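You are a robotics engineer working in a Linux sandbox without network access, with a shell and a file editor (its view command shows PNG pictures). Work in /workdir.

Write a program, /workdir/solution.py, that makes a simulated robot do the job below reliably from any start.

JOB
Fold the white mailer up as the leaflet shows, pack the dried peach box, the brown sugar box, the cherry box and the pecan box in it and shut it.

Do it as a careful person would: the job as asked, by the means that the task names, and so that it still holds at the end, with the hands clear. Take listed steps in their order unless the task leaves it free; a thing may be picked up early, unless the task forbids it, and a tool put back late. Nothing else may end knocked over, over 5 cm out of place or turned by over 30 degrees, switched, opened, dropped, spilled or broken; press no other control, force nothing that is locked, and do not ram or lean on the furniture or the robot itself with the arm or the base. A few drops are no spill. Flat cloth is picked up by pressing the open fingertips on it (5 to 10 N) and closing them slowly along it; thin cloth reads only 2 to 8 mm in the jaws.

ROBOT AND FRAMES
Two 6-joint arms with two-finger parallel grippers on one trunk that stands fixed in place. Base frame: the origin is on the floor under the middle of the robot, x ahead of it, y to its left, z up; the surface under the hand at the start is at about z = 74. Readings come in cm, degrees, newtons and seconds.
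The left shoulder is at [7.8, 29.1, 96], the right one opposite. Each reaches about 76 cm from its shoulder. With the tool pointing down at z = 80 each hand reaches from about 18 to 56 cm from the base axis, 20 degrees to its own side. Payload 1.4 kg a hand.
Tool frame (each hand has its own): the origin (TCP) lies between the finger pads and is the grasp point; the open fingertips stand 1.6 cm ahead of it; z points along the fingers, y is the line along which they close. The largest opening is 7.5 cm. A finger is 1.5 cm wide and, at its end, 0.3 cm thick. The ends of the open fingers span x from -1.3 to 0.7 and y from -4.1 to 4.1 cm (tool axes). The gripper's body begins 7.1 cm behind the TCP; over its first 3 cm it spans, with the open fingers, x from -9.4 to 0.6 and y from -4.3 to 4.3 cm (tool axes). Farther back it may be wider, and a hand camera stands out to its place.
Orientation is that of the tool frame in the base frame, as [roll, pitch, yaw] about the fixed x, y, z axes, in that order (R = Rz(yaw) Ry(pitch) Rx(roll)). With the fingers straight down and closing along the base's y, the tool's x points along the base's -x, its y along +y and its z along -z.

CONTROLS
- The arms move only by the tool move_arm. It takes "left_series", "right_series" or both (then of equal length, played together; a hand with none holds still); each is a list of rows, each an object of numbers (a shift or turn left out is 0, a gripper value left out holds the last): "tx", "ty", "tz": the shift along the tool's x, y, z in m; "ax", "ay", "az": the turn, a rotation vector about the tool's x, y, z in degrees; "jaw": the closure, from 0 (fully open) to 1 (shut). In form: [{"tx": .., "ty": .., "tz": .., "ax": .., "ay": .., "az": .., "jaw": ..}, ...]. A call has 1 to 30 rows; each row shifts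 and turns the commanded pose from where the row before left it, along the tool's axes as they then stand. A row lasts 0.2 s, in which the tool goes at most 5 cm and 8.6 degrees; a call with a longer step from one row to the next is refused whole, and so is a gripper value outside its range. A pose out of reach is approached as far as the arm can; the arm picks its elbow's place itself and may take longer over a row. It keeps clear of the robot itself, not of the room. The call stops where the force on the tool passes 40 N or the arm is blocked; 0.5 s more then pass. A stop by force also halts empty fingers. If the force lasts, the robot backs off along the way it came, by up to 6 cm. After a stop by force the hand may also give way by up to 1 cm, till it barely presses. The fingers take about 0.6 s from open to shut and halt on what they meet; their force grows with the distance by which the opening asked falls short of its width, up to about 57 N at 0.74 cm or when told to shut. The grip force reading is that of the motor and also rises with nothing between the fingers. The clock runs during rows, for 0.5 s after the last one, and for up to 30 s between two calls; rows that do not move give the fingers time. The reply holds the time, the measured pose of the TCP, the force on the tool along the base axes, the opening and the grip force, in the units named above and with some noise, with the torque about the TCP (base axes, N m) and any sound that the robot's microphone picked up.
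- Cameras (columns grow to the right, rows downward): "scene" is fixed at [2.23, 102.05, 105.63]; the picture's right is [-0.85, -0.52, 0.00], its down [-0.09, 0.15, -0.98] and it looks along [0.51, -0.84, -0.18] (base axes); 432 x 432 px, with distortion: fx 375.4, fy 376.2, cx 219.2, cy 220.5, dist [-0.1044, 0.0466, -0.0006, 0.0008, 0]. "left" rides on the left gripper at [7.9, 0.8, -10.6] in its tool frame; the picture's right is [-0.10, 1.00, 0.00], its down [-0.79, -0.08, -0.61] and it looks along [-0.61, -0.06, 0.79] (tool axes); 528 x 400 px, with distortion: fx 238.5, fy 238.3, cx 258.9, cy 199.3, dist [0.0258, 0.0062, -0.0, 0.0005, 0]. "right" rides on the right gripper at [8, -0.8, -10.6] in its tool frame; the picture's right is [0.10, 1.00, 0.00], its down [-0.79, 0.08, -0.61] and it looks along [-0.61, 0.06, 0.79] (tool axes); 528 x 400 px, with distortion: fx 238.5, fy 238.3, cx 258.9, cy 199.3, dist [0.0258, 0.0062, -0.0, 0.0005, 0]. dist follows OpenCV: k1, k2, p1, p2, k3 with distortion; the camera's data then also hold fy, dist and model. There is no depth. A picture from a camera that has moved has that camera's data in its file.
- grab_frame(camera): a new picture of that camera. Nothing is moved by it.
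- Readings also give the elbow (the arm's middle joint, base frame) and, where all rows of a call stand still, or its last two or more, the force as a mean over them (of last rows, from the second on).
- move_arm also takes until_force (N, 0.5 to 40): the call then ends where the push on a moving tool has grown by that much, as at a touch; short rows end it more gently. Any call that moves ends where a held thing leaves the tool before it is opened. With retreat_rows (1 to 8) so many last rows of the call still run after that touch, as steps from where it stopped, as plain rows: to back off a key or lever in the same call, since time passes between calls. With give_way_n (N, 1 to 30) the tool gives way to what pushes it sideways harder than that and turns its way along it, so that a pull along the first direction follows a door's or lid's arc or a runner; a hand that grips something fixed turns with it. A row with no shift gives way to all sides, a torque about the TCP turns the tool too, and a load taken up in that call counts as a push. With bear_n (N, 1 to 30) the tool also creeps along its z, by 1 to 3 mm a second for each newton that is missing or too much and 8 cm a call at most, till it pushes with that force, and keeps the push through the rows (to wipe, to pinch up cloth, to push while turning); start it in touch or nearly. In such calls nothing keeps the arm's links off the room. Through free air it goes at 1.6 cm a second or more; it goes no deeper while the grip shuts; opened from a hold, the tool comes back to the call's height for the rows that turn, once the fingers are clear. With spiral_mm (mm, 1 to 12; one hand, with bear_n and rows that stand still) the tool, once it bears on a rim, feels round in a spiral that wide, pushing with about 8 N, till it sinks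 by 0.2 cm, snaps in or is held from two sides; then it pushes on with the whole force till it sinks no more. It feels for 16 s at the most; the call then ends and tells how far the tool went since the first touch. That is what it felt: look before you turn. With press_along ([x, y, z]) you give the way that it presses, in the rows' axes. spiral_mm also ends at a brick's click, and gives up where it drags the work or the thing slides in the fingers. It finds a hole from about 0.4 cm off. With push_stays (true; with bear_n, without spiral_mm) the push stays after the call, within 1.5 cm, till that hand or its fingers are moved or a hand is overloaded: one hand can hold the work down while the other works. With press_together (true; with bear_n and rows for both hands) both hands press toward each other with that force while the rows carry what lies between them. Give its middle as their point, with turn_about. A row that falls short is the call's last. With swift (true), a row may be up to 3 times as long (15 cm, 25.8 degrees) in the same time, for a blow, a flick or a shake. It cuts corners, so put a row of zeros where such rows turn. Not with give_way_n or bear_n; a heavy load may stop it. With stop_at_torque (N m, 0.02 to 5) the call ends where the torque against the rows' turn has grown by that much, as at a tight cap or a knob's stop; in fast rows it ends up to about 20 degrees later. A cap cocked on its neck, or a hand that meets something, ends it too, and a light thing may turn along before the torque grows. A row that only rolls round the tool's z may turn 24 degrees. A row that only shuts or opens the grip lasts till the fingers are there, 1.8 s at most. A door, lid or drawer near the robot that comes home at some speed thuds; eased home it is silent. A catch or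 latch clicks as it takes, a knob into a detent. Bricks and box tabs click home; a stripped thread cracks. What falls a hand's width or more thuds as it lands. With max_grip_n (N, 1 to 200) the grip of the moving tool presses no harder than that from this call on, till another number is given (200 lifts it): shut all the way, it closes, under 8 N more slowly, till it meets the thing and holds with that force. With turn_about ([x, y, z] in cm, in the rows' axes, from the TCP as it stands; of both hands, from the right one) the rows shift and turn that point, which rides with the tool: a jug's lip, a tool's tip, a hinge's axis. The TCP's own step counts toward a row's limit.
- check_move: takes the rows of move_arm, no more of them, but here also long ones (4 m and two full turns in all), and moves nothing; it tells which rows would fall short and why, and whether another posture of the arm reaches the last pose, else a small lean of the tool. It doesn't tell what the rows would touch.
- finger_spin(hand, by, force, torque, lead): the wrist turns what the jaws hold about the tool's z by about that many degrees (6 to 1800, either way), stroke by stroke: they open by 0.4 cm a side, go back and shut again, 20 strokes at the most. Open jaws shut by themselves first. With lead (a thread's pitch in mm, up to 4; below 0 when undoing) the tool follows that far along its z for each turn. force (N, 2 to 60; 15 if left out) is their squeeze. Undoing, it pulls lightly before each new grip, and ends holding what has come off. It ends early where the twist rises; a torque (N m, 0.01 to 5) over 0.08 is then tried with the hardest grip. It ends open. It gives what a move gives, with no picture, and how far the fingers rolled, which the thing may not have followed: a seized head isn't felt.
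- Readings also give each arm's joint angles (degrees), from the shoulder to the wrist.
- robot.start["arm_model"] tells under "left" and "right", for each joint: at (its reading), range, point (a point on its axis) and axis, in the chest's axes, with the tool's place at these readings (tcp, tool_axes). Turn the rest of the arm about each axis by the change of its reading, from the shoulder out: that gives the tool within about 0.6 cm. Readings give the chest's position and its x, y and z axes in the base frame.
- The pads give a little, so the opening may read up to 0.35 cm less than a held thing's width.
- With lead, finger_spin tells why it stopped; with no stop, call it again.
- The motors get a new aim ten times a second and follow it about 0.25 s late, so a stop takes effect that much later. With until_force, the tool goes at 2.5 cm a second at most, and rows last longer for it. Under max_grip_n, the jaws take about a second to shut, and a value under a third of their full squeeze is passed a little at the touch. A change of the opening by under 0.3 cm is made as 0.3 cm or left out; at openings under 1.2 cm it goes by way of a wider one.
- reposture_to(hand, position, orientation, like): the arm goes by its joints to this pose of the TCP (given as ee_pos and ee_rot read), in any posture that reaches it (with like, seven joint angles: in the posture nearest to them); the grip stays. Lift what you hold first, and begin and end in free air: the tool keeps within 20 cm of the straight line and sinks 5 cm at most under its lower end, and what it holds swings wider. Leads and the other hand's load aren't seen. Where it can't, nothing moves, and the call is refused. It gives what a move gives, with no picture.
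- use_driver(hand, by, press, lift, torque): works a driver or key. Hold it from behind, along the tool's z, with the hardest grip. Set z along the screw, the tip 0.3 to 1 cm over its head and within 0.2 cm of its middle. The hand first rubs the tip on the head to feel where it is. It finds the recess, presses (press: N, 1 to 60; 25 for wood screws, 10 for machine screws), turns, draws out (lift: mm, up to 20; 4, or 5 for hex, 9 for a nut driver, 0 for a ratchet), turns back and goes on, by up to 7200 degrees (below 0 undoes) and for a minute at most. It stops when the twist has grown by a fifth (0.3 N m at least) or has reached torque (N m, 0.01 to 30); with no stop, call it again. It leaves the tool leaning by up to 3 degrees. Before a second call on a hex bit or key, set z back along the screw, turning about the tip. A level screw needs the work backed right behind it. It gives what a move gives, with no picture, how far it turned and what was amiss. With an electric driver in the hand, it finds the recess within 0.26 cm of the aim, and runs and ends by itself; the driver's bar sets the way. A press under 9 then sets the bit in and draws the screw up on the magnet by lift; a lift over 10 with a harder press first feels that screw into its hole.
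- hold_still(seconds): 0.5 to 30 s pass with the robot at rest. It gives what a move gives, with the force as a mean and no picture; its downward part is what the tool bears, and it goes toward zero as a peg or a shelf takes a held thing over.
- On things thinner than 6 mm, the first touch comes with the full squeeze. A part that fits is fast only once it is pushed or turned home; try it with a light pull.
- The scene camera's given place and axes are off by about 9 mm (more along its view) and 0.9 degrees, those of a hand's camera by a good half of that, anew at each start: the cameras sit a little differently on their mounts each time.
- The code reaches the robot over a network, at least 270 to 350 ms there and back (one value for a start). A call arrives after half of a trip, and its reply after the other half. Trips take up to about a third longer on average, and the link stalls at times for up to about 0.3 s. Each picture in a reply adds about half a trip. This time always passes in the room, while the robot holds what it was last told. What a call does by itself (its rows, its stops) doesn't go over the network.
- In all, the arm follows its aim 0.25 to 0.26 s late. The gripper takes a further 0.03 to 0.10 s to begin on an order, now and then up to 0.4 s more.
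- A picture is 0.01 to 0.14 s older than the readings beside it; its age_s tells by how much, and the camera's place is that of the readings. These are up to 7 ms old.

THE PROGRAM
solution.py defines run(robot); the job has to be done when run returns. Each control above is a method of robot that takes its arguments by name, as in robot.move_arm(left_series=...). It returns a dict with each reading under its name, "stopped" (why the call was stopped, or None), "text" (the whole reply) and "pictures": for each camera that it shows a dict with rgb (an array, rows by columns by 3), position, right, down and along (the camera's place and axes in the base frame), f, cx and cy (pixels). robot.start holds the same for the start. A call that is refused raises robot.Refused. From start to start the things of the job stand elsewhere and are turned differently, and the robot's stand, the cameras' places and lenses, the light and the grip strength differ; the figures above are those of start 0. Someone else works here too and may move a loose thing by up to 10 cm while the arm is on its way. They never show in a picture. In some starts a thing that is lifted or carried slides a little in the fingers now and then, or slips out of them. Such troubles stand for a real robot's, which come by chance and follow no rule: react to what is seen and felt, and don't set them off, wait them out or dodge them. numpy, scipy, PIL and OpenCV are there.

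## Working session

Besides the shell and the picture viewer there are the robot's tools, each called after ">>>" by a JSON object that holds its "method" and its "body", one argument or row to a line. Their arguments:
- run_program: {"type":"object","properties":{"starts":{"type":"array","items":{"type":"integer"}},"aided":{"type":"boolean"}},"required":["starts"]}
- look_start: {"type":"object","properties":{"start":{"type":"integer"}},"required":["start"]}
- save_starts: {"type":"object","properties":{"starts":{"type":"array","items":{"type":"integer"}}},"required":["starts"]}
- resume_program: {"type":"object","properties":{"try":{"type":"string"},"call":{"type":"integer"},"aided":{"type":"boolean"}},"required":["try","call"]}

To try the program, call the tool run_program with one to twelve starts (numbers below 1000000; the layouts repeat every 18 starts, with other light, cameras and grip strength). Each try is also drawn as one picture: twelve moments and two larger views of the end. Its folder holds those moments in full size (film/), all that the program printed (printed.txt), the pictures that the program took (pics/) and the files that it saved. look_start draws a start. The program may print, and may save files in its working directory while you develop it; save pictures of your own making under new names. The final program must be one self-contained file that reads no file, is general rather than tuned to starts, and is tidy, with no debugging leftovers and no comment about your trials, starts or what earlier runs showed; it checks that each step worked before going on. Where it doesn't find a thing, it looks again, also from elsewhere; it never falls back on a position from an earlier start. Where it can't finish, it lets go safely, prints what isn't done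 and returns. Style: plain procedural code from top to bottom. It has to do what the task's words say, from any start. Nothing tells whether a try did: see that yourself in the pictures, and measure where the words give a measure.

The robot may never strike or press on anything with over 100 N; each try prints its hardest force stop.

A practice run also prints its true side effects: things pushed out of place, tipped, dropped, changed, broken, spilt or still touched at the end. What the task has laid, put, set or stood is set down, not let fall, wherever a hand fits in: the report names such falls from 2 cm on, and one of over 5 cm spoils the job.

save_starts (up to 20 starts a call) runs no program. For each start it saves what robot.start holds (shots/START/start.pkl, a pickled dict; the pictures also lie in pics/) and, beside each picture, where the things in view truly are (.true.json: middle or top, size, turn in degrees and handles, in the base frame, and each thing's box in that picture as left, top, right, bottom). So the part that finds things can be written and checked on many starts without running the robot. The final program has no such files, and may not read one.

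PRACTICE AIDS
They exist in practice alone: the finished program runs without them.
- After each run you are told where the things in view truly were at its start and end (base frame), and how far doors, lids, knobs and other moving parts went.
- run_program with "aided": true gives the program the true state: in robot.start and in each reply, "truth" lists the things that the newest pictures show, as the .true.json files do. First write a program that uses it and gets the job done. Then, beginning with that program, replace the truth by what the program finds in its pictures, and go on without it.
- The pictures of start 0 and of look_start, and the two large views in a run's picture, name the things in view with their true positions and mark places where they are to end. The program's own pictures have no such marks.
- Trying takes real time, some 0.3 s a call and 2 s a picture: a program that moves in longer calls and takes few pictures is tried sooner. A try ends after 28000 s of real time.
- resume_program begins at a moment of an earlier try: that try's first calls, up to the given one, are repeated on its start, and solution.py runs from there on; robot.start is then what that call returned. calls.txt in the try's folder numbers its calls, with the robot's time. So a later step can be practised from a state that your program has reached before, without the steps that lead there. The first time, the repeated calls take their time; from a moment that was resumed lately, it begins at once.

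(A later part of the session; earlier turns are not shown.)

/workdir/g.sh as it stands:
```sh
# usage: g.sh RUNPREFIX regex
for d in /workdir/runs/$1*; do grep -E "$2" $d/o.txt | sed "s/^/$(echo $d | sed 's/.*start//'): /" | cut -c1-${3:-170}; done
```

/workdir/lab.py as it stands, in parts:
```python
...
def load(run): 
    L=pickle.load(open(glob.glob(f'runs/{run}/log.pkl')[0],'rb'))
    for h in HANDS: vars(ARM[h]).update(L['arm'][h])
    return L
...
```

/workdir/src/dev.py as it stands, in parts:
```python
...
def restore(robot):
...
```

```bash
cd /workdir; cat mm.py; cat st.py; grep -nE "^(48[0-9]|49[0-9]|57[0-2]|59[0-8])" runs/104_start59/calls.txt | cut -c1-160 | head -40; ls runs/104_start59/pics | wc -l; ls runs/104_start59/pics | sed -n '1,6p'; ls runs/104_start59/film
```

```text
import sys,glob
from PIL import Image,ImageDraw
# mm.py RUNDIR cols call...
d,c=sys.argv[1],int(sys.argv[2]); ps=[p for k in sys.argv[3:] for p in sorted(glob.glob(f'runs/{d}/pics/{int(k):03d}_*.png'))]
W,H=1400//c,1400//c*400//528; out=Image.new('RGB',(W*c,H*((len(ps)+c-1)//c)))
for i,p in enumerate(ps):
    im=Image.open(p).convert('RGB').resize((W,H)); ImageDraw.Draw(im).text((3,3),p.split('/')[-1],fill=(255,0,0)); out.paste(im,(i%c*W,i//c*H))
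out.save('v/m.png')
import pickle,numpy as np,glob,sys
# usage: st.py PREFIX tag... : true mailer pose at the first line with each tag
for d in sorted(glob.glob(f'runs/{sys.argv[1]}*')):
    L=pickle.load(open(d+'/calls.pkl','rb'))['log']; s=d[-2:]
    for tag in sys.argv[2:]:
        c=[int(l.split()[0]) for l in open(d+'/o.txt') if tag in l and l[0].isdigit()]
        if not c: s+=' | -'; continue
        t={}; [t.update(e[3]) for e in L if e[0]<=c[0]]
        s+=' | '+' '.join(f'{t.get(k,0):.1f}' for k in ('x','y','yaw'))
    print(s)
480:480 708.5 s move_arm
481:481 708.9 s check_move
482:482 712.2 s move_arm
483:483 712.5 s grab_frame
484:484 713.1 s grab_frame
485:485 713.6 s check_move
486:486 716.9 s move_arm
487:487 717.2 s grab_frame
488:488 717.7 s grab_frame
489:489 721.2 s check_move
490:490 726.1 s move_arm
491:491 726.5 s check_move
492:492 733.7 s move_arm
493:493 734.2 s check_move
494:494 738.7 s move_arm
495:495 739.1 s check_move
496:496 744.1 s move_arm
497:497 744.5 s check_move
498:498 745.9 s move_arm
499:499 746.4 s check_move
570:570 834.6 s move_arm
571:571 835.0 s grab_frame
572:572 835.5 s grab_frame
590:590 874.5 s move_arm
591:591 874.9 s check_move
592:592 879.8 s move_arm
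593:593 880.2 s grab_frame
594:594 880.8 s grab_frame
595:595 881.3 s check_move
596:596 884.3 s move_arm
597:597 884.7 s grab_frame
598:598 885.3 s grab_frame
384
000_left.json
000_left.png
000_right.json
000_right.png
000_scene.json
000_scene.png
00_0s.png
01_51s.png
02_105s.png
03_153s.png
04_235s.png
05_372s.png
06_586s.png
07_759s.png
08_935s.png
09_1094s.png
10_1350s.png
11_1614s.png
```

```bash
cd /workdir; sh g.sh 104 'walls|look ' 220; sh g.sh 103 'walls|look ' 220; sed -n '/== fold_ears/,/== roll_side_wall/p' runs/104_start59/o.txt | cut -c1-200 | head -12
```

```text
41: 182 == drag_blank [look F-5] M(27.0 -0.2 0.1 0.0) 
41: 504 == seat_walls 
41: 688 walls M(41.8 0.3 0.0 -1.1) l(-1.4 9.7 4.9) e(-0.4 0.2 -0.6) F(-0 0 3) w1.4 r(-1.1 9.4 5.2) e(-0.1 -0.1 -0.3) F(0 0 1) w1.4 
41: 688 TROUBLE the side walls are not in the hands slide_open_mailer:1583>require:814 
41: 718 walls M(41.8 0.6 0.0 -1.7) l(-1.0 9.6 5.2) e(0.0 0.1 -0.3) F(-0 -0 1) w1.12 r(-1.2 9.5 5.2) e(-0.2 0.0 -0.3) F(-0 0 2) w1.14 
41: 874 == press_lid [look lW-13] 
44: 192 == drag_blank [look F-21] M(26.1 0.1 0.1 -0.6) 
44: 510 == seat_walls 
44: 600 == pack [look lbe+17] 
44: 645 == pack [look lbe+18] 
44: 690 == pack [look lbe+18] 
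44: 694 walls l(-1.2 9.6 5.3) e(-0.2 0.1 -0.2) F(0 -0 1) w0.92 r(-1.2 9.4 5.1) e(-0.2 -0.1 -0.4) F(0 0 3) w0.92 
44: 710 == slide_open_mailer [look lbe+16] M(30.7 0.0 0.0 0.6) 
44: 750 == fold_wings [look lbe+16] L=55 T=-1 
44: 768 == square_up_mailer [look lbe+16] M(39.4 -0.1 0.0 0.0) 
44: 795 == crease_flap [look lbe+16] L=70 T=28 
44: 836 == tuck_flap [look lbe+16] F=90 T=106 
44: 850 == press_lid [look lbe+16 lW-13] 
49: 200 == drag_blank [look F+50] M(25.5 0.2 0.1 -1.1) 
49: 397 == roll_side_wall [look B+3] F=88 
49: 518 == seat_walls 
49: 608 == pack [look rbe+26] 
49: 653 == pack [look rbe+20] 
49: 698 == pack [look rfe+16 rbe+21] 
49: 702 walls l(-1.0 9.6 5.3) e(0.0 0.2 -0.2) F(-0 0 1) w0.93 r(-1.0 9.6 5.0) e(-0.0 0.1 -0.5) F(-0 -0 2) w0.93 
49: 718 == slide_open_mailer [look rfe+16 rbe+22] M(30.3 -0.2 0.0 0.0) 
49: 758 == fold_wings [look rfe+16 rbe+20] L=55 T=-1 
49: 776 == square_up_mailer [look rfe+20 rbe+19] M(39.1 -0.5 0.0 -0.6) 
49: 803 == crease_flap [look rfe+18 rbe+19] L=70 T=29 
49: 844 == tuck_flap [look rfe+18 rbe+18] L=67 T=105 
49: 858 == press_lid [look rfe+18 rbe+18] 
51: 234 == drag_blank [look F+44] M(25.5 -0.1 0.1 1.7) 
51: 484 == roll_side_wall [look B+3] 
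51: 609 == seat_walls 
51: 793 walls l(-1.4 9.6 5.0) e(-0.4 0.1 -0.5) F(0 -0 3) w0.94 r(-1.1 9.5 5.5) e(-0.1 0.0 -0.0) F(0 0 1) w0.94 
51: 867 == square_up_mailer [look rbe+13] M(38.9 0.0 0.0 -0.6) 
51: 894 == crease_flap [look rbe+12] L=70 T=28 
51: 935 == tuck_flap [look rbe+13] T=106 
51: 949 == press_lid [look lW-12 rbe+13] 
52: 182 == drag_blank [look F+63] M(26.1 0.3 0.1 0.0) 
52: 500 == seat_walls 
52: 545 == pack [look lbe+18] 
52: 590 == pack [look lbe+18] 
52: 635 == pack [look lbe+19] 
52: 680 == pack [look lbe+20] 
52: 684 walls l(-1.2 9.4 5.3) e(-0.1 -0.0 -0.2) F(-0 0 1) w1.5 r(-1.3 9.7 4.8) e(-0.3 0.2 -0.7) F(-0 0 4) w1.43 
52: 684 TROUBLE the side walls are not in the hands slide_open_mailer:1583>require:814 
52: 710 == achieve [look lbe+14] 
52: 714 walls M(40.5 1.0 0.0 -1.7) l(-1.0 9.6 5.2) e(-0.0 0.1 -0.3) F(-0 0 2) w0.95 r(-1.0 9.6 5.2) e(0.0 0.2 -0.3) F(-0 -0 2) w0.95 
52: 730 == slide_open_mailer [look lbe+17] lt=91 rt=92 M(31.1 0.2 0.0 0.0) 
52: 770 == fold_wings [look lbe+16] L=50 T=-2 M(40.1 -0.3 0.0 -3.4) 
52: 797 == crease_flap [look lbe+16] L=70 T=28 
52: 838 == tuck_flap [look lbe+16] T=106 
52: 852 == press_lid [look lbe+20 lW-13] 
59: 291 == drag_blank [look F-4] M(27.0 -0.2 0.1 0.6) 
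59: 488 == roll_side_wall [look B+3] F=88 
52: 182 == drag_blank [look F+63] M(26.2 0.2 0.1 0.0) 
52: 502 == seat_walls 
52: 701 walls l(-1.2 9.5 5.2) e(-0.2 0.0 -0.3) F(0 -0 1) w0.95 r(-0.9 9.6 5.3) e(0.1 0.1 -0.2) F(-0 -0 1) w0.95 
52: 839 == press_lid [look lW-12] 
54: 192 == drag_blank [look F+43] M(25.1 0.3 0.1 -2.3) 
54: 389 == roll_side_wall [look B+3] F=88 lfe=90 
54: 512 == seat_walls 
54: 711 walls l(-1.2 9.6 5.2) e(-0.1 0.1 -0.3) F(0 -0 1) w0.92 r(-1.1 9.5 5.1) e(-0.1 -0.0 -0.4) F(-0 0 2) w0.92 
54: 727 == slide_open_mailer [look lbe+15] lt=92 rt=92 M(30.5 -0.1 0.0 0.0) 
54: 767 == fold_wings [look lbe+15] L=53 T=-1 
54: 794 == crease_flap [look lbe+15] L=70 T=28 
54: 835 == tuck_flap [look lbe+15] T=106 
54: 849 == press_lid [look lbe+15 lW-13] 
56: 223 == drag_blank [look F-6] M(26.9 0.0 0.1 -0.6) 
56: 545 == seat_walls 
56: 635 == pack [look rfe+12] 
56: 680 == pack [look rfe+12] 
56: 725 == pack [look rfe+12] 
56: 729 walls l(-1.5 9.5 5.0) e(-0.5 0.1 -0.5) F(0 0 3) w0.94 r(-1.1 9.5 5.6) e(-0.1 0.1 0.1) F(-0 0 1) w0.94 
56: 745 == slide_open_mailer [look rfe+13] M(31.8 0.2 0.0 0.0) 
56: 785 == fold_wings [look rfe+13] L=52 T=-1 
56: 803 == square_up_mailer [look rfe+12] M(39.6 0.0 0.0 -0.6) 
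56: 830 == crease_flap [look rfe+14] L=70 T=27 
56: 871 == tuck_flap [look rfe+15] T=106 
56: 885 == press_lid [look lW-12 rfe+15] 
59: 186 == drag_blank [look F-3] M(27.1 -0.2 0.1 -0.6) 
59: 381 == roll_side_wall [look B+3] F=88 
59: 502 == seat_walls 
59: 686 walls l(-1.1 9.5 5.2) e(-0.1 0.1 -0.3) F(-1 1 3) w0.92 r(-1.2 9.6 5.5) e(-0.2 0.1 0.0) F(-0 0 1) w0.92 
59: 842 == press_lid [look lW-13] 
61: 190 == drag_blank [look F+42] M(25.0 -0.5 0.1 0.6) 
61: 516 == seat_walls 
61: 700 walls M(40.1 0.1 0.0 -2.3) l(-1.1 9.6 5.0) e(-0.1 0.2 -0.5) F(0 -0 1) w0.95 r(-0.8 9.4 5.4) e(0.2 -0.0 -0.1) F(-0 -0 -0) w0.93 
63: 212 == drag_blank [look F+32 lfe-9] M(25.5 0.2 0.1 1.1) 
63: 538 == seat_walls 
63: 628 == pack [look rbe+9] 
63: 673 == pack [look rbe+9] 
63: 718 == pack [look rbe+9] 
63: 722 walls M(41.0 1.4 0.0 -2.3) l(-1.5 9.6 5.1) e(-0.5 0.1 -0.4) F(0 0 2) w0.93 r(-1.1 9.6 5.0) e(-0.1 0.1 -0.5) F(-0 0 3) w0.93 
63: 738 == slide_open_mailer [look rbe+13] M(30.3 0.4 0.0 0.0) 
63: 778 == fold_wings [look rbe+12] L=52 T=-1 
63: 805 == crease_flap [look rbe+12] L=70 T=28 
63: 846 == tuck_flap [look rbe+12] L=65 T=106 
63: 860 == press_lid [look lW-12 rbe+12] 
418 == fold_ears F=86 L=-52 lfe=87 
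426 load (-0.2 24.9 0.1) 
428 pried (-0.1 21.8 6.5)(-0.1 -4.1 -2.5) lt=38 lI=16 
432 under lt=17 lI=4 l(0.2 23.8 1.2) e(-0.3 0.6 -0.1) F(1 -3 -2) 
450 up lfe=96 lO=91 lt=86 lI=10 l(-1.1 8.5 5.0) e(-0.8 0.3 -0.7) F(0 -1 -2) w7.5 
462 roll163 lfe=93 lt=90 lI=74 l(-1.0 9.0 2.6) e(-0.6 -0.2 -0.6) F(1 -2 0) w3.86 
466 STOP left lfe=90 lbe=90 lt=74 lI=106 
468 roll180 l(-0.8 10.0 2.7) e(-0.5 -0.1 -0.4) F(0 -1 1) w2.21 
472 click lt=80 lI=100 l(-0.6 9.6 2.5) e(-0.2 -0.2 -0.5) F(-0 0 -2) w1.51 heard: click, click
488 == roll_side_wall [look B+3] F=88 
598 == fold_ears lI=97 rfe=87 
602 clamp l(-1.1 9.4 4.1) e(-0.0 -0.0 -0.2) F(-1 2 -9) w0.87 
```

```bash
cd /workdir; export OMP_NUM_THREADS=1; cat x1.py | head -20; python3 - <<'E'
import pickle,numpy as np
np.set_printoptions(precision=1,suppress=True)
for r,cs in (('104_start59',(488,492,494,496,498,500)),):
    L=pickle.load(open(f'runs/{r}/calls.pkl','rb'))['log']
    for e in L:
        if e[0] in cs:
            print(e[0],e[1],{k:e[2].get(k) for k in ('right_ee_pos','right_ee_rot','right_width','right_wrist_force','left_ee_pos','left_wrist_force')})
            print('   ',{k:round(v,1) for k,v in e[3].items() if not k.endswith('box')}, [round(e[5]['MAILER'][k],1) for k in ('x','y','yaw','right back ear','back','lid')])
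E
grep -n -A3 "== roll_side_wall" runs/104_start41/o.txt | head -5; grep -n -A3 "== roll_side_wall" runs/103_start59/o.txt | head -5
```

```text
def main(robot):
    global WORK_PLACE
    restore(robot)
    WORK_PLACE = (44.5, 1.5, -4)
    fold_wings()
    WORK_PLACE = (36, 2, 0)
    square_up_mailer()
    WORK_PLACE = (40, 0, 0)
    crease_flap()
    WORK_PLACE = (44, -3, 0)
    square_up_mailer()
    WORK_PLACE = (40, 0, 0)
    shut_mailer()
488 grab_frame {'right_ee_pos': None, 'right_ee_rot': None, 'right_width': None, 'right_wrist_force': None, 'left_ee_pos': None, 'left_wrist_force': None}
    {'left wing': 20.1, 'left top': 80.5, 'right wing': 0.1, 'left outer': 89.7, 'left inner': 98.9, 'left front ear': 89.5, 'left back ear': 89.5, 'right front ear': -40.4, 'right back ear': -45.3, 'lid': -51.8, 'x': 41.1, 'y': -1.9, 'yaw': np.float64(-4.6), 'z': 74.1} [np.float64(39.8), np.float64(-1.7), np.float64(-3.5), np.float64(-45.7), np.float64(84.0), np.float64(-51.6)]
492 move_arm {'right_ee_pos': [33.34, -24.32, 88.45], 'right_ee_rot': [153.6, -13.4, 146.2], 'right_width': 0.0, 'right_wrist_force': [6.0, -0.9, -0.2], 'left_ee_pos': [39.29, 7.18, 79.58], 'left_wrist_force': [-0.1, -1.2, 12.1]}
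    {'left front ear': 89.6, 'left inner': 99.3, 'left outer': 89.9, 'left top': 81.1, 'left back ear': 89.6, 'front': 87.9, 'back': 87.6, 'left wing': 20.0, 'right inner': 0.2, 'right front ear': -40.3, 'x': 41.1, 'y': -1.8, 'yaw': np.float64(-4.6), 'z': 74.1} [np.float64(40.0), np.float64(-1.6), np.float64(-4.1), np.float64(-46.0), np.float64(87.0), np.float64(-51.3)]
494 move_arm {'right_ee_pos': [51.48, -16.34, 79.03], 'right_ee_rot': [173.3, -43.3, 93.0], 'right_width': 0.0, 'right_wrist_force': [8.0, -2.5, -3.7], 'left_ee_pos': [39.29, 7.21, 79.57], 'left_wrist_force': [-0.2, -2.3, 12.6]}
    {'left front ear': 89.6, 'left inner': 99.2, 'left outer': 90.0, 'left top': 81.1, 'right back ear': -45.3, 'left back ear': 89.6, 'right wing': 0.1, 'front': 87.9, 'right outer': 0.4, 'back': 87.7, 'x': 41.0, 'y': -1.8, 'yaw': np.float64(-4.6), 'z': 74.2} [np.float64(40.0), np.float64(-1.6), np.float64(-4.1), np.float64(-46.0), np.float64(87.0), np.float64(-51.3)]
496 move_arm {'right_ee_pos': [45.3, -11.19, 78.96], 'right_ee_rot': [172.7, -43.1, 92.0], 'right_width': 3.98, 'right_wrist_force': [-0.2, -0.5, -1.4], 'left_ee_pos': [39.56, 7.26, 79.88], 'left_wrist_force': [-0.4, 1.5, 2.1]}
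    {'right back ear': 119.2, 'left front ear': 90.0, 'left inner': 98.9, 'left outer': 90.3, 'left top': 81.5, 'left back ear': 90.0, 'right outer': 0.1, 'right wing': 8.0, 'back': 88.6, 'front': 87.9, 'x': 41.1, 'y': -1.6, 'yaw': np.float64(-4.6), 'z': 74.2} [np.float64(40.0), np.float64(-1.6), np.float64(-4.1), np.float64(-46.0), np.float64(87.0), np.float64(-51.3)]
498 move_arm {'right_ee_pos': [45.31, -11.22, 78.97], 'right_ee_rot': [172.7, -43.1, 92.0], 'right_width': 3.98, 'right_wrist_force': [-0.2, -0.8, -1.4], 'left_ee_pos': [39.59, 7.24, 79.91], 'left_wrist_force': [-1.9, 0.6, 2.0]}
    {'right back ear': 118.7, 'left front ear': 90.0, 'left inner': 98.9, 'left outer': 90.3, 'left top': 81.4, 'left back ear': 89.9, 'right outer': 0.1, 'right wing': 8.1, 'back': 88.6, 'right top': 0.3, 'x': 41.1, 'y': -1.5, 'yaw': np.float64(-4.6), 'z': 74.2} [np.float64(40.0), np.float64(-1.6), np.float64(-4.1), np.float64(-46.0), np.float64(87.0), np.float64(-51.3)]
500 move_arm {'right_ee_pos': [45.31, -11.23, 78.97], 'right_ee_rot': [172.6, -43.1, 92.0], 'right_width': 3.98, 'right_wrist_force': [-0.2, 0.5, 0.4], 'left_ee_pos': [39.58, 7.24, 79.9], 'left_wrist_force': [-0.8, 0.2, 1.7]}
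    {'right back ear': 96.3, 'left front ear': 89.5, 'left inner': 98.0, 'left outer': 89.7, 'left top': 81.4, 'left back ear': 89.6, 'right outer': -0.0, 'right top': 0.2, 'right wing': 1.3, 'front': 88.0, 'x': 41.5, 'y': -0.4, 'yaw': np.float64(-2.9), 'z': 74.1} [np.float64(40.0), np.float64(-1.6), np.float64(-4.1), np.float64(-46.0), np.float64(87.0), np.float64(-51.3)]
34:381 == roll_side_wall F=88 B=88 lt=80 
35-385 clamp l(-1.1 9.2 4.1) e(-0.1 -0.2 -0.2) F(-0 1 -10) w0.86 
36-391 pinch B=89 rbe=150 M(41.5 -1.0 0.2 -2.3) r(5.8 6.2 2.2) e(0.0 0.9 -0.8) F(0 -3 -1) w2.11 
37-404 pinch rfe=165 rbe=87 M(41.5 -0.7 0.0 -2.9) r(-5.6 5.8 2.7) e(0.1 0.3 -0.3) F(-1 -0 0) w1.56 
--
32:381 == roll_side_wall [look B+3] F=88 
33-385 clamp B=88 l(-1.2 9.3 4.2) e(-0.1 -0.1 -0.1) F(-0 1 -10) w0.87 
34-391 pinch B=90 rbe=150 M(41.3 -1.1 0.2 -2.9) r(5.7 6.2 2.4) e(-0.0 0.9 -0.6) F(1 -4 -1) w2.07 
35-404 pinch rfe=165 rbe=88 M(41.4 -0.7 0.0 -3.4) r(-5.5 5.8 3.1) e(0.2 0.3 0.2) F(-1 -1 -0) w1.62 
--
```

```bash
cd /workdir; export OMP_NUM_THREADS=1; python3 - <<'E'
import pickle,numpy as np,glob,re
for d in sorted(glob.glob('runs/100*')+glob.glob('runs/103*')+glob.glob('runs/104*')):
    L=pickle.load(open(d+'/calls.pkl','rb'))['log']; s=d[5:8]+d[-2:]
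    for l in open(d+'/o.txt'):
        m=re.search(r'pinch.* ([lr])be=(1[1-9]\d).* (e\(.*?\)) (F\(.*?\))',l)
        if m:
            c=int(l.split()[0]); t={}; ws=[]
            h='left' if m[1]=='l' else 'right'
            for e in L:
                if e[0]<=c: t.update(e[3]); M=e[5]['MAILER']
                if c-5<e[0]<=c and e[1]=='move_arm': ws.append(f"{t[h+' wing']:.0f}/{t['lid']:.0f}")
            s+=f" | {m[1]}{m[2]} {m[3]} W/L {' '.join(ws)} yaw{M['yaw']:.0f}"
    print(s)
E
```

```text
10040 | l163 e(0.1 0.7 -0.2) W/L 22/-46 26/-48 35/-59 yaw0 | r152 e(0.1 0.9 -0.8) W/L 0/-52 5/-52 1/-52 yaw-4
10041 | l163 e(0.0 0.7 -0.1) W/L 21/-46 23/-48 32/-58 yaw-0 | r150 e(0.0 0.8 -0.8) W/L 0/-52 4/-52 1/-52 yaw-3
10042 | l162 e(-0.0 0.7 -0.2) W/L 21/-46 22/-48 31/-59 yaw-0 | r150 e(0.1 0.6 -0.8) W/L 0/-54 4/-54 1/-54 yaw-4
10043 | l164 e(0.1 0.8 -0.2) W/L 22/-46 24/-48 33/-58 yaw-0 | r150 e(-0.1 1.0 -0.8) W/L 0/-53 5/-53 2/-53 yaw-4
10044 | l162 e(0.2 0.6 -0.3) W/L 21/-46 24/-48 34/-58 yaw-1 | r152 e(0.1 0.9 -0.7) W/L 0/-52 5/-52 1/-52 yaw-5
10045 | l163 e(0.1 0.8 -0.2) W/L 22/-47 25/-48 33/-58 yaw0 | r151 e(-0.1 0.9 -0.8) W/L 0/-52 4/-52 0/-52 yaw-3
10046 | l162 e(0.0 0.7 -0.1) W/L 22/-46 23/-48 32/-57 yaw-1 | r149 e(-0.1 0.8 -0.9) W/L 0/-52 4/-52 2/-52 yaw-5
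10047 | l164 e(0.0 0.7 -0.3) W/L 23/-47 25/-48 32/-58 yaw-0 | r151 e(-0.1 0.9 -0.7) W/L 0/-53 5/-53 0/-53 yaw-3
10048 | l164 e(0.0 0.7 -0.2) W/L 24/-47 28/-49 36/-60 yaw-1 | r150 e(-0.1 0.9 -0.8) W/L 0/-51 4/-51 2/-51 yaw-4
10049 | l163 e(0.0 0.8 -0.2) W/L 21/-46 21/-48 30/-58 yaw-0 | r152 e(0.1 0.9 -0.6) W/L 0/-52 5/-52 1/-52 yaw-4
10050 | l164 e(0.0 0.7 -0.3) W/L 23/-47 25/-48 34/-59 yaw1 | r151 e(-0.1 1.0 -0.6) W/L 0/-54 5/-54 2/-54 yaw-3
10051 | l162 e(0.1 0.7 -0.4) W/L 23/-45 25/-47 33/-57 yaw0 | r150 e(-0.2 1.0 -0.8) W/L 0/-53 5/-53 -0/-53 yaw-4
10352 | l165 e(0.1 0.7 -0.3) W/L 21/-46 23/-48 32/-59 yaw-0 | r152 e(-0.0 0.9 -0.6) W/L 0/-52 5/-52 0/-52 yaw-4
10354 | l162 e(-0.0 0.8 -0.2) W/L 21/-48 24/-48 32/-57 yaw-1 | r150 e(-0.1 1.0 -0.8) W/L 0/-51 5/-51 1/-51 yaw-3
10356 | l164 e(0.1 0.8 -0.3) W/L 21/-46 22/-48 32/-58 yaw-0 | r149 e(-0.1 0.8 -0.8) W/L 0/-52 4/-52 2/-52 yaw-5
10359 | l163 e(0.1 0.7 -0.3) W/L 21/-46 22/-48 31/-57 yaw-0 | r150 e(-0.0 0.9 -0.6) W/L 0/-52 5/-52 1/-52 yaw-4
10361 | l164 e(0.1 0.7 -0.1) W/L 24/-46 28/-48 38/-57 yaw-0 | r150 e(-0.0 0.9 -0.7) W/L 0/-51 5/-51 2/-51 yaw-4
10363 | l164 e(0.2 0.8 -0.2) W/L 22/-47 22/-48 32/-57 yaw0 | r154 e(0.0 0.8 -0.6) W/L 0/-52 5/-52 -2/-52 yaw-4
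10441 | l161 e(0.1 0.7 -0.2) W/L 21/-46 22/-48 32/-58 yaw0 | r150 e(0.0 0.9 -0.8) W/L 0/-52 4/-52 -0/-52 yaw-4
10444 | l163 e(0.1 0.7 -0.3) W/L 22/-46 24/-47 33/-58 yaw0 | r151 e(0.0 0.9 -0.9) W/L 0/-52 5/-52 1/-52 yaw-4
10449 | l162 e(-0.1 0.9 -0.2) W/L 21/-47 22/-48 30/-58 yaw-0 | r151 e(0.0 0.9 -0.6) W/L 0/-54 5/-54 1/-54 yaw-4
10451 | l161 e(0.0 0.7 -0.5) W/L 22/-46 23/-47 31/-59 yaw-0 | r152 e(-0.0 0.9 -0.9) W/L 0/-54 4/-54 -1/-54 yaw-4
10452 | l165 e(0.1 0.6 -0.3) W/L 21/-46 24/-48 31/-59 yaw-0 | r156 e(0.1 1.0 -0.8) W/L 0/-53 4/-53 -4/-53 yaw-4
10459 | l165 e(0.2 0.6 -0.4) W/L 20/-46 20/-48 31/-60 yaw0
```

```bash
cd /workdir; export OMP_NUM_THREADS=1; python3 - <<'E'
import pickle,numpy as np,glob,re
np.set_printoptions(precision=1,suppress=True)
L=pickle.load(open('runs/104_start59/calls.pkl','rb'))['log']
for e in L:
    if e[0]==496: print(e[2]['text'][:1200])
    if e[0]==495: print(e[2]['text'][:300]); print(e[4]['right']['aim'])
for r,c in (('104_start41',389),('103_start59',389),('104_start52',387)):
    L=pickle.load(open(f'runs/{r}/calls.pkl','rb'))['log']
    for e in L:
        if e[0]==c: print(r,e[1],e[4]['right']['aim'],e[2]['right_joint angles'],e[2]['right_wrist_force'],e[2]['right_width'],e[2]['t']-[x for x in L if x[0]==c-2][0][2]['t'])
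E
grep -l "was blocked" runs/*/o.txt | tr '\n' ' '; grep -h -A1 "STOP.*blocked" runs/09*/o.txt runs/08*/o.txt | cut -c1-200 | head
```

```text
every row is in reach
[  7.9  45.2 110.4  10.3  45.9 102.8]
t: 744.1
left_ee_pos: [39.56, 7.26, 79.88]
left_ee_rot: [-174.1, 32.6, -177.5]
left_wrist_force: [-0.4, 1.5, 2.1]
left_wrist_torque: [-0.24, -0.01, 0.0]
left_width: 0.87
left_gripper_force: 56.2
left_joint angles: [36.9, 25.4, 0.0, 121.4, 3.5, 105.2, 33.7]
left_elbow: [16.61, 22.0, 119.89]
right_ee_pos: [45.3, -11.19, 78.96]
right_ee_rot: [172.7, -43.1, 92.0]
right_wrist_force: [-0.2, -0.5, -1.4]
right_wrist_torque: [0.04, 0.01, -0.04]
right_width: 3.98
right_gripper_force: 0.6
right_joint angles: [6.4, 44.3, 0.0, 111.0, 10.9, 48.2, 102.7]
right_elbow: [26.3, -27.7, 114.89]
right joints allow a turn about the tool's z of: [10.0, -230.0]
chest position: [-0.01, -0.02, 96.03]
chest axes: [[1.0, 0.0, 0.0001], [0.0, 1.0, 0.0], [-0.0001, 0.0, 1.0]]
stops so far: 1
stopped in row 18 (right hand): the arm was blocked (hand on something outside); the commanded pose is now the measured one
104_start41 move_arm [  8.7  45.7 109.3  10.7  45.8 103.2] [7.7, 45.9, 0.0, 109.7, 12.3, 47.6, 103.1] [3.4, -4.1, -2.0] 4.0 4.899999999999977
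103_start59 move_arm [  8.5  45.4 110.2  10.2  45.9 103.2] [7.5, 45.0, 0.0, 111.1, 11.5, 47.2, 103.3] [4.1, -4.6, -3.9] 3.95 5.0
104_start52 move_arm [  9.3  44.5 112.3   8.7  45.1 102.4] [8.3, 44.5, 0.0, 113.2, 10.1, 46.5, 102.3] [3.0, -3.8, -0.9] 3.98 4.7000000000000455
runs/063_start2/o.txt runs/081_start0/o.txt runs/086_start3/o.txt runs/092_start32/o.txt runs/095_start32/o.txt runs/104_start59/o.txt 348 STOP stopped in row 6 (left hand): the arm was blocked; the commanded pose is now the measured one F=92 lbe=133 lO=79 lt=-2 lI=116 rfe=-45 rbe=-45 rO=10 M(38.7 -4.0 1.8 -1.2) 
348 TROUBLE stopped in row 6 (left hand): the arm was blocked; the command roll_side_wall:1484>go:351>move:347 
--
464 STOP stopped in row 6 (left hand): the arm was blocked; the commanded pose is now the measured one lbe=133 lO=84 lt=0 lI=112 rO=7 M(32.1 -3.8 1.3 -9.3) 
464 TROUBLE stopped in row 6 (left hand): the arm was blocked; the command roll_side_wall:1484>go:351>move:347 
--
300 STOP stopped in row 9 (left hand): the arm was blocked; the commanded pose is now the measured one lt=68 lI=112 
EXC 300 Trouble('stopped in row 9 (left hand): the arm was blocked; the commanded pose is now the measured one') main:1862>roll_side_wall:1490>go:351>move:347>play:331
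--
136 STOP stopped in row 16 (left hand): the arm was blocked (hand on something outside); the commanded pose is now the measured one 
```

```bash
cd /workdir; cat > x1.py <<'E'
def main(robot):
    restore(robot)
    for c in ('scene','left','right'): robot.grab_frame(camera=c)
E
cat src/[a-z]_*.py src/dev.py x1.py > solution.py; sed -n 1,200p dry.py | head -80
```

```text
import pickle,sys,runpy,numpy as np
from types import SimpleNamespace as NS
from scipy.spatial.transform import Rotation as Rot
from scipy.spatial.distance import cdist
G=runpy.run_path('solution.py')['run'].__globals__; S=NS(**G); DEV=S.DEV
def hull(w):
    P=np.array([[x,s*y,z] for s in (1,-1) for x,y,z in ((.6,w/2+.3,1.6),(-.5,w/2+.3,1.6),(-9,w/2+2.4,-5.3),(.6,w/2+2.4,-5.3),(-9.4,4.3,-6.3),(.6,4.3,-6.3),(-9.4,4.3,-8.5),(.6,4.3,-8.5),(-7.2,2.8,-20),(-1.6,2.8,-20))])
    return np.r_[np.unique(((P[:,None]+P)/2).reshape(-1,3),axis=0),[[x,y,z] for x in (4,7,10.6) for y in (-2.2,2.2) for z in (-10,-13)]]
def balls(h,P,w):
    _,_,pts,ax=S.skeleton(h,S.inverse(h,P)); t=np.linspace(0,1,9)[:,None]; X=hull(w)@P[1].T+P[0]
    Y=np.r_[pts[2]+t*(pts[3]-pts[2]),pts[3]+t[::4]*(pts[4]-pts[3]),pts[4]+S.SIDE[h]*ax[4]*7*t[::4]]
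    return np.r_[X,Y],np.r_[np.zeros(len(X)),np.full(len(Y),3.3)]
seen={}
def say(kind,val,txt=''):
    import traceback
    k=kind+' '+'>'.join(f'{x.name}:{x.lineno}' for x in traceback.extract_stack() if 'solution' in x.filename and x.name not in ('run','main','move','go','command_for','dev_joints','dev_tracks','attempt','<lambda>'))
    if k not in seen or val<seen[k][0]: seen[k]=(round(val,1),txt)
class R:
    class Refused(Exception): pass
    def __init__(s): s.start=pickle.load(open('shots/2/start.pkl','rb'))
    def joints(s,h,q,P):
        m=S.margin(h,S.forward(h,q)) if S.margin(h,P)>0 else S.margin(h,P)
        if m<3: say('REACH',m,f'{h} {q.round()}')
        X=hull(S.ARM[h].width)@P[1].T+P[0]; low=X[X[:,2]<77.2]
        if len(low) and abs(low[:,1]).max()>30 and 'low' in sys.argv: say('LOW',-abs(low[:,1]).max(),low[abs(low[:,1]).argmax()])
        if X[:,0].max()>57: say('FAR',-X[:,0].max(),X[X[:,0].argmax()])
    def tracks(s,T):
        for i in range(max(map(len,T.values()))):
            P={h:T[h][min(i,len(T[h])-1)] if h in T else (S.ARM[h].command,S.ARM[h].width) for h in S.HANDS}; B={h:balls(h,*P[h]) for h in P}; a,b=B.values()
            d=(cdist(a[0],b[0])-a[1][:,None]-b[1]).min()
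            if d<1.6: say('ARMS',d,i)
            for h in T:
                X=B[h][0]; d=(np.hypot(np.maximum(X[:,0]-15,0),np.maximum(abs(X[:,2]-84.5)-3,0)))[B[h][1]==0].min()
                if d<4.5: say("SLAB",d,f'{h} {i}')
    def reply(s,**k):
        d=dict(s.start,stopped=None,text='heard: click')
        for h,q in DEV.q.items():
            p,Q=S.forward(h,q); d[h+'_ee_pos']=list(p); d[h+'_ee_rot']=list(Rot.from_matrix(Q).as_euler('xyz',degrees=True))
        return d
    def __getattr__(s,n): return s.reply
DEV.dry=R(); G['solve_calibration']=lambda v:1; G['photograph']=lambda h:NS(readings={h:[DEV.q[h]]}); G['require']=lambda *a:0
FAKE={'dried peach box':(56,38,74),'cherry box':(35,34,117),'brown sugar box':(49,-24,74),'pecan box':(69,-11,154)}
G['label_offset']=lambda *a:np.zeros(3); G['spot_boxes']=lambda *a:[]; G['match_boxes']=lambda s,names:{n:NS(score=1,place=np.array(G['PLACES'].get(n,FAKE[n]),float)) for n in names}
S.MAILER.update(x=35,y=3,yaw=10)
if sys.argv[-1].isdigit():
    import json,glob; T={}
    for f in glob.glob(f'shots/{sys.argv[-1]}/**/*.true.json',recursive=True):
        t=json.load(open(f)); T.update({x['name']:x for x in (t if isinstance(t,list) else t['things'])})
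    FAKE.update({n:(*T[n]['centre'][:2],T[n]['yaw']%180) for n in FAKE}); m=T['white mailer']; S.MAILER.update(x=m['centre'][0],y=m['centre'][1],yaw=m['yaw']+90)
    def main(robot):
        S.connect(robot); S.survey(S.GOODS); o=[]
        for n in sorted(FAKE,key=lambda n:FAKE[n][0]):
            if not S.is_parked(n): o.append(n[:3]+('' if S.choose_grip(S.hand_for(n),S.PLACES[n],(2,20,32,-12)) else '*')); S.park(n); assert S.is_parked(n)
        S.drag_blank(); print(sys.argv[-1],o,{n[:3]:S.fmt(p,0) for n,p in S.PLACES.items()})
    G['main']=main
G['achieve']=lambda g,d,s,*a,**k:s(*a); G['fit_mailer']=lambda v,e:e
S.run(DEV.dry)
for k,v in seen.items(): print(k,*v)
print('\n'.join(l for l in DEV.out if 'EXC' in l or 'END' in l),DEV.calls)
```

>>> {"method": "resume_program", "body": {
  "try": "104_start59",
  "call": 496,
  "aided": true
}}

```text
start 59: the program ran to its end; ended at 746 s after 3 calls; force stops 0; side effects: gift right back ear is still touched; gift left side is still touched; gift left inner is still touched; gift right dust is still touched; picture: runs/105_start59/film.png
truly, at the start (base frame, cm): white mailer middle [39.6, -4.9, 74.1], turned -103.0 degrees; dried peach box middle [57.0, 34.0, 75.2], turned 83.0 degrees; white mailer inside top [40.0, -5.0, 74.3], turned -103.0 degrees; brown sugar box middle [52.3, -26.9, 75.2], turned 175.0 degrees; cherry box middle [50.6, 23.7, 75.0], turned 6.0 degrees; pecan box middle [33.8, -37.4, 75.0], turned -101.0 degrees; white mailer right wall top middle [35.7, -21.9, 74.1], turned to 0.0 degrees (shut 90.0, open 0.0); white mailer right outer wall middle [36.6, -18.1, 74.1], turned to -0.0 degrees (shut 90.0, open 0.0); white mailer right inner wall middle [34.9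, -25.8, 74.1], turned to 0.0 degrees (shut 90.0, open 0.0); white mailer right back ear middle [46.3, -19.0, 74.1], turned to 0.0 degrees (shut 90.0, open 0.0); white mailer right front ear middle [27.5, -14.7, 74.1], turned to -0.0 degrees (shut 90.0, open 0.0); white mailer back wall middle [49.2, -7.1, 74.1], turned to -0.0 degrees (shut 90.0, open 0.0); white mailer right lid wing middle [56.0, -20.4, 74.1], turned to 0.0 degrees (shut 90.0, open 0.0); white mailer left front ear middle [32.9, 9.2, 74.1], turned to -0.0 degrees (shut 90.0, open 0.0); white mailer front wall middle [30.1, -2.7, 74.1], turned to 0.0 degrees (shut 90.0, open 0.0); white mailer left wall top middle [43.5, 12.2, 74.1], turned to 0.0 degrees (shut 90.0, open 0.0)
truly, at the end (base frame, cm): white mailer middle [41.1, -1.6, 74.2], turned -94.0 degrees; dried peach box middle [47.2, 38.6, 75.2], turned -1.0 degrees; white mailer inside top [41.5, -1.6, 74.4], turned -94.0 degrees; brown sugar box middle [52.9, -21.2, 75.2], turned 165.0 degrees; cherry box middle [35.1, 38.5, 75.0], turned -1.0 degrees; pecan box middle [33.8, -37.4, 75.0], turned -101.0 degrees; white mailer right back ear middle [44.2, -10.0, 77.9], turned to 118.7 degrees (shut 90.0, open 0.0); white mailer left front ear middle [38.3, 8.2, 77.8], turned to 90.0 degrees (shut 90.0, open 0.0); white mailer left inner wall middle [41.8, 7.6, 78.0], turned to 98.9 degrees (shut 90.0, open 0.0); white mailer left outer wall middle [41.9, 8.3, 77.8], turned to 90.3 degrees (shut 90.0, open 0.0); white mailer left wall top middle [41.8, 7.9, 81.5], turned to 81.4 degrees (shut 90.0, open 0.0); white mailer right outer wall middle [40.0, -15.0, 74.3], turned to 0.1 degrees (shut 90.0, open 0.0); white mailer right lid wing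 middle [50.7, -13.7, 85.9], turned to 8.1 degrees (shut 90.0, open 0.0); white mailer back wall middle [47.3, -2.0, 77.9], turned to 88.6 degrees (shut 90.0, open 0.0); white mailer right wall top middle [39.7, -19.0, 74.4], turned to 0.3 degrees (shut 90.0, open 0.0); white mailer front wall middle [34.8, -1.0, 77.8], turned to 87.9 degrees (shut 90.0, open 0.0)
truly, parts that move: white mailer right wall top turns from 90 (shut) to 0 (open) degrees: 0 at the start, 0 to 0.3 on the way, 0.3 at the end; white mailer right outer wall turns from 90 (shut) to 0 (open) degrees: -0 at the start, -0 to 1.7 on the way, 0.1 at the end; white mailer right inner wall turns from 90 (shut) to 0 (open) degrees: 0 at the start, 0 to 0.2 on the way, 0.2 at the end; white mailer right back ear turns from 90 (shut) to 0 (open) degrees: 0 at the start, -78.9 to 119.2 on the way, 118.7 at the end; white mailer right front ear turns from 90 (shut) to 0 (open) degrees: -0 at the start, -76.5 to 3.7 on the way, -40.3 at the end; white mailer back wall turns from 90 (shut) to 0 (open) degrees: -0 at the start, -0 to 161.9 on the way, 88.6 at the end; white mailer right lid wing turns from 90 (shut) to 0 (open) degrees: 0 at the start, 0 to 8.1 on the way, 8.1 at the end; white mailer left front ear turns from 90 (shut) to 0 (open) degrees: -0 at the start, -76.5 to 164.6 on the way, 90 at the end
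```

```bash
cd /workdir; export OMP_NUM_THREADS=1; sed -n '1,/== drag_blank/p' runs/104_start59/o.txt | cut -c1-170; python3 - <<'E'
import pickle,numpy as np
np.set_printoptions(precision=1,suppress=True)
L=pickle.load(open('runs/104_start59/calls.pkl','rb'))['log']; t={}; last=None
for e in L[:300]:
    t.update(e[3]); P=e[5]['PLACES']; s=' '.join(f'{n[:3]}{np.array(p)}' for n,p in sorted(P.items()))
    if s!=last: print(e[0],s,'\n      T',' '.join(f'{n[:3]}{np.array(t[n])[[0,1,3]]}' for n in sorted(P) if n in t)); last=s
E
```

```text
66 cal 81 0.5 tips 0.7 x 2.3 M(39.6 -4.9 0.0 -12.8) 
86 held che 1.72 (0.0 0.0)(-1.2 -0.5) 
89 held che 1.81 (-0.0 0.1)(-1.3 -0.4) 
97 STOP left 
99 TROUBLE the cherry box is not in the hand park:970>carry:935>require:814 
135 held che 1.71 (0.0 0.0)(-1.3 -0.5) 
138 held che 1.84 (0.0 -0.1)(-1.2 -0.6) 
144 STOP left 
146 TROUBLE the cherry box is not in the hand park:969>carry:935>require:814 
182 held che 1.72 (0.0 0.0)(-1.2 -0.5) 
185 held che 1.85 (-0.1 -0.1)(-1.2 -0.6) 
212 held bro 1.59 (-0.2 0.1)(-1.0 -0.2) 
215 held bro 1.45 (-0.1 0.1)(-1.1 -0.2) 
221 STOP left 
223 TROUBLE the brown sugar box is not in the hand park:969>carry:935>require:814 
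251 held dri 1.26 (0.1 0.0)(-0.2 -1.4) 
254 held dri 1.19 (-0.1 -0.2)(-0.2 -1.5) 
273 == parked 
291 == drag_blank [look F-4] M(27.0 -0.2 0.1 0.6) 
1  
      T 
79 bro[ 51.4 -26.6 174. ] che[49.1 24.1  6. ] dri[55.4 34.2 84. ] pec[ 33.  -37.2  78. ] 
      T bro[ 52.3 -26.9 175. ] che[50.6 23.7  6. ] dri[57. 34. 83.] pec[  33.8  -37.4 -101. ]
84 bro[ 51.4 -26.6 174. ] che[49.4 24.1  6. ] dri[55.4 34.2 84. ] pec[ 33.  -37.2  78. ] 
      T bro[ 52.3 -26.9 175. ] che[50.6 23.7  6. ] dri[57. 34. 83.] pec[  33.8  -37.4 -101. ]
128 bro[ 51.4 -26.6 174. ] che[46.2 28.9  8. ] dri[55.4 34.2 84. ] pec[ 33.  -37.2  78. ] 
      T bro[ 52.3 -26.9 175. ] che[47.7 28.7  7. ] dri[57. 34. 83.] pec[  33.8  -37.4 -101. ]
133 bro[ 51.4 -26.6 174. ] che[46.4 29.   8. ] dri[55.4 34.2 84. ] pec[ 33.  -37.2  78. ] 
      T bro[ 52.3 -26.9 175. ] che[47.7 28.7  7. ] dri[57. 34. 83.] pec[  33.8  -37.4 -101. ]
175 bro[ 51.4 -26.6 174. ] che[46.7 29.2  8. ] dri[55.4 34.2 84. ] pec[ 33.  -37.2  78. ] 
      T bro[ 52.3 -26.9 175. ] che[48.1 28.9  8. ] dri[57. 34. 83.] pec[  33.8  -37.4 -101. ]
180 bro[ 51.4 -26.6 174. ] che[46.9 29.2  8. ] dri[55.4 34.2 84. ] pec[ 33.  -37.2  78. ] 
      T bro[ 52.3 -26.9 175. ] che[48.1 28.9  8. ] dri[57. 34. 83.] pec[  33.8  -37.4 -101. ]
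194 bro[ 51.4 -26.6 174. ] che[34. 39.  0.] dri[55.4 34.2 84. ] pec[ 33.  -37.2  78. ] 
      T bro[ 52.3 -26.9 175. ] che[35.2 38.5  0. ] dri[57. 34. 83.] pec[  33.8  -37.4 -101. ]
205 bro[ 51.4 -26.6 174. ] che[33.9 38.8  0. ] dri[55.4 34.2 84. ] pec[ 33.  -37.2  78. ] 
      T bro[ 52.3 -26.9 175. ] che[35.1 38.5 -1. ] dri[57. 34. 83.] pec[  33.8  -37.4 -101. ]
210 bro[ 51.4 -26.6 175. ] che[33.9 38.8  0. ] dri[55.4 34.2 84. ] pec[ 33.  -37.2  78. ] 
      T bro[ 52.3 -26.9 175. ] che[35.1 38.5 -1. ] dri[57. 34. 83.] pec[  33.8  -37.4 -101. ]
244 bro[34.  39.1  2. ] che[33.9 38.8  0. ] dri[55.4 34.2 84. ] pec[ 33.  -37.2  78. ] 
      T bro[ 52.8 -27.  176. ] che[35.1 38.5 -1. ] dri[57. 34. 83.] pec[  33.8  -37.4 -101. ]
249 bro[34.  39.1  2. ] che[33.9 38.8  0. ] dri[55.6 34.  84. ] pec[ 33.  -37.2  78. ] 
      T bro[ 52.8 -27.  176. ] che[35.1 38.5 -1. ] dri[57. 34. 83.] pec[  33.8  -37.4 -101. ]
263 bro[34.  39.1  2. ] che[33.9 38.8  0. ] dri[46. 39.  0.] pec[ 33.  -37.2  78. ] 
      T bro[ 52.8 -27.  176. ] che[35.1 38.5 -1. ] dri[47.4 38.5  0. ] pec[  33.8  -37.4 -101. ]
```

```bash
cd /workdir; export OMP_NUM_THREADS=1; cat bx.py; sed -n '1,110p' src/d_calib.py; nproc
```

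```text
from lab import *
import sys
from multiprocessing import Pool
def feats(view,size,place,top):
    ring = np.array([(a, b, 0) for s in (1, -1) for t in np.linspace(-.7, .7, 8) for a, b in ((s, t), (t, s))])
    ins=np.arange(-.3,1.21,.05)
    px=np.array([project(view, (ring*(np.divide(size,2)) - inset*np.trunc(ring)) @ rot_z(place[2]).T + [*place[:2], TABLE + top]) for inset in ins])
    return np.stack([sample(view.rgb[...,i],px) for i in range(3)],-1)
def one(run):
    cv2.setNumThreads(1); L=load(run); out=[]
    for v in L['views'][20:]:
        if 'look' in v: continue
        view=None
        for n in GOODS:
            t=v['fresh'].get(n)
            if t is None or t[4]>5: continue
            view=view or V(v); base=t[2]-74-GOODS[n][0][2]/2
            if base>3: continue
            r=[max(spot_labels(view,s,np.array(t[:2]),2.5,max(base,0)),default=None) for s in (LARGE,SMALL)]
            if not any(r): continue
            out.append(dict(run=run,call=v['call'],name=n,dist=norm(view.camera[0]-t[:3]),r=r,t=t,c=[x and rim_colour(view,x[1],x[2:],max(base,0)+x[1][2]) for x in r],f=[x and feats(view,x[1],x[2:],max(base,0)+x[1][2]) for x in r]))
    return out
if __name__=='__main__':
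    D=sum(Pool(2).map(one,runs(sys.argv[1])),[]); pickle.dump(D,open('BX.pkl','wb')); print(len(D))
# ---------------------------------------------------------------- pictures

def project(view, points, camera=None):
    """Pixels of points in the robot's frame."""
    position, axes = camera or view.camera
    local = (np.asarray(points, float) - position) @ axes
    flat = np.clip(local[..., :2] / np.maximum(local[..., 2:], .5), -4, 4)
    radius = np.minimum((flat ** 2).sum(-1, keepdims=True), 2.5)
    return flat * (1 + view.bend[0] * radius + view.bend[1] * radius ** 2) * view.focus + view.centre


def on_level(view, pixels, height):
    """The points, at a height above the table, that pixels show."""
    seen = flat = (pixels - view.centre) / view.focus
    for _ in range(4):
        radius = (flat ** 2).sum(-1, keepdims=True)
        flat = seen / (1 + view.bend[0] * radius + view.bend[1] * radius ** 2)
    rays = np.c_[flat, np.ones(len(flat))] @ view.camera[1].T
    return view.camera[0] + rays * (TABLE + height - view.camera[0][2]) / np.minimum(rays[:, 2:], -.05)


def sample(image, pixels):
    return map_coordinates(image, [pixels[..., 1], pixels[..., 0]], order=1)


def free_pixels(view):
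    """1 where the picture is not filled by the robot itself, else 0."""
    free = np.zeros(view.rgb.shape[:2], np.float32)
    free[2:330, 2:-2] = 1
    for hand, (tool, width) in view.hands.items():
        parts = [[(x, y, z) for x in (-9.6, .9) for y in (-4.7, 4.7) for z in (-5.5, -9)]]
        for sign in (1, -1):
            parts.append([(x, sign * (width / 2 + y), z) for x, z, thick in
                          ((.8, 1.8, .5), (-.7, 1.8, .5), (-9.2, -5, 2.8), (.8, -5, 2.8), (.8, -1.2, 1.7))
                          for y in (-.2, thick)])
        if hand != view.hand:
            parts.append([(x, y, z) for x in (-8, 11) for y in (-3, 3) for z in (-9.5, -13.5)])
        for part in parts:
            points = tool[0] + np.array(part) @ tool[1].T
            if ((points - view.camera[0]) @ view.camera[1][:, 2]).min() > 1:
                cv2.fillConvexPoly(free, cv2.convexHull(project(view, points).astype(np.int32)), 0)
        links = [*skeleton(hand, inverse(hand, tool))[2][1:5], tool[0] + tool[1] @ [-CRANK, 0, -10]]
        for point in through(links, 8):
            depth = (point - view.camera[0]) @ view.camera[1][:, 2]
            if depth > 12:
                cv2.circle(free, project(view, point).astype(int).tolist(), int(4.5 * view.focus[0] / depth), 0, -1)
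    return cv2.erode(free, np.ones((5, 5)))


def develop(view):
    """Works out, with the present calibration, where a picture was taken and what in it is white card."""
    view.hands = {hand: (true_pose(hand, joints, sense, ARM[hand].errors, torques), width)
                  for hand, (joints, sense, torques, width) in view.readings.items()}
    arm = ARM[view.hand]
    view.camera = true_camera(view.hands[view.hand][0], arm.mount, arm.errors)
    view.free = free_pixels(view)
    view.card = np.clip((view.tint - arm.white + .26) / .12, -1, 1) * view.free
    return view


def photograph(hand):
    picture = LINK.robot.grab_frame(camera=hand)['pictures'][hand]
    camera, mount = camera_pose(picture), ARM[hand].mount
    rotation = camera[1] @ mount[1].T
    readings = {}
    for each, pose in ((hand, (camera[0] - rotation @ mount[0], rotation)), (OTHER[hand], read_pose(OTHER[hand]))):
        joints = inverse(each, pose)
        readings[each] = joints, ARM[each].sense, weight_torques(each, joints), opening(each)
    dev_view(hand, picture, readings)  #D
    return make_view(hand, picture, readings)


def make_view(hand, picture, readings):
    rgb = cv2.GaussianBlur(np.asarray(picture['rgb'], np.float32), (0, 0), .6)
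    tint = cv2.GaussianBlur(np.log((rgb[..., 2] + 3) / (rgb[..., 0] + 3)), (0, 0), .6)
    return develop(SimpleNamespace(hand=hand, rgb=rgb, tint=tint, readings=readings, bend=picture['dist'][:2],
                                   focus=np.array([picture['f'], picture['fy']]),
                                   centre=np.array([picture['cx'], picture['cy']])))


# ---------------------------------------------------------------- calibration on the flat blank

ASIDE = (30, 40, 24, 0, 10, 0)
CALIBRATION_POSES = [(30, 17, 12, 15, 10, -50), (40, 17, 9, 20, 45, -95), (40, 16, 9, -15, 45, -85),
                     (47, 21, 17, -10, 20, -110), (45, 13, 15, 5, -20, -95), (35, 7, 9, 35, 25, -30),
                     (27, 3, 15, -10, -10, -10), (40, -7, 17, -5, 10, 70), (46, 21, 14, -15, 40, 65),
                     (36, 16, 13, 10, 40, 105)]
STRAIGHT_EDGES = [(-13.43, 1.5, -13.43, 9), (-13.18, 10, -13.05, 12.3), (-12.8, 13.16, -11.86, 14.84),
                  (-11.3, 15.22, -7.3, 15.22), (-6.29, 15.6, -6.29, 16.9), (-5.87, 17.8, -5.62, 24.4),
                  (-1.6, 24.88, 1.6, 24.88), (5.62, 24.4, 5.87, 17.8), (6.29, 16.9, 6.29, 15.6),
                  (7.3, 15.22, 11.3, 15.22), (11.86, 14.84, 12.8, 13.16), (19.1, 15.11, 22.2, 15.11),
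                  (22.7, 14.52, 24.55, 9.23), (26, 8.27, 29.6, 8.27), (32.12, 5.6, 32.12, 0)]


def blank_outline():
    """Points on the straight edges of the flat blank, and their outward normals."""
    points, normals = [], []
    for x0, y0, x1, y1 in STRAIGHT_EDGES:
        length = np.hypot(x1 - x0, y1 - y0)
        for point in np.linspace((x0, y0, 0), (x1, y1, 0), max(3, int(length / .4))):
            for hand in HANDS:
                points.append(mirror(hand) @ point)
                normals.append(mirror(hand) @ [y0 - y1, x1 - x0, 0] / length)
    return np.array(points), np.array(normals)


def spot_blank(views):
    """A rough place of the flat blank, by matching its shape against the table as seen from above."""
    grid = np.dstack([*np.mgrid[-15:85:.5, -62:62:.5], np.full((200, 248), TABLE)])
    plan = sum(sample(view.card, project(view, grid)) * np.minimum(1, 30 / norm(grid - view.camera[0])) ** 3
1
```

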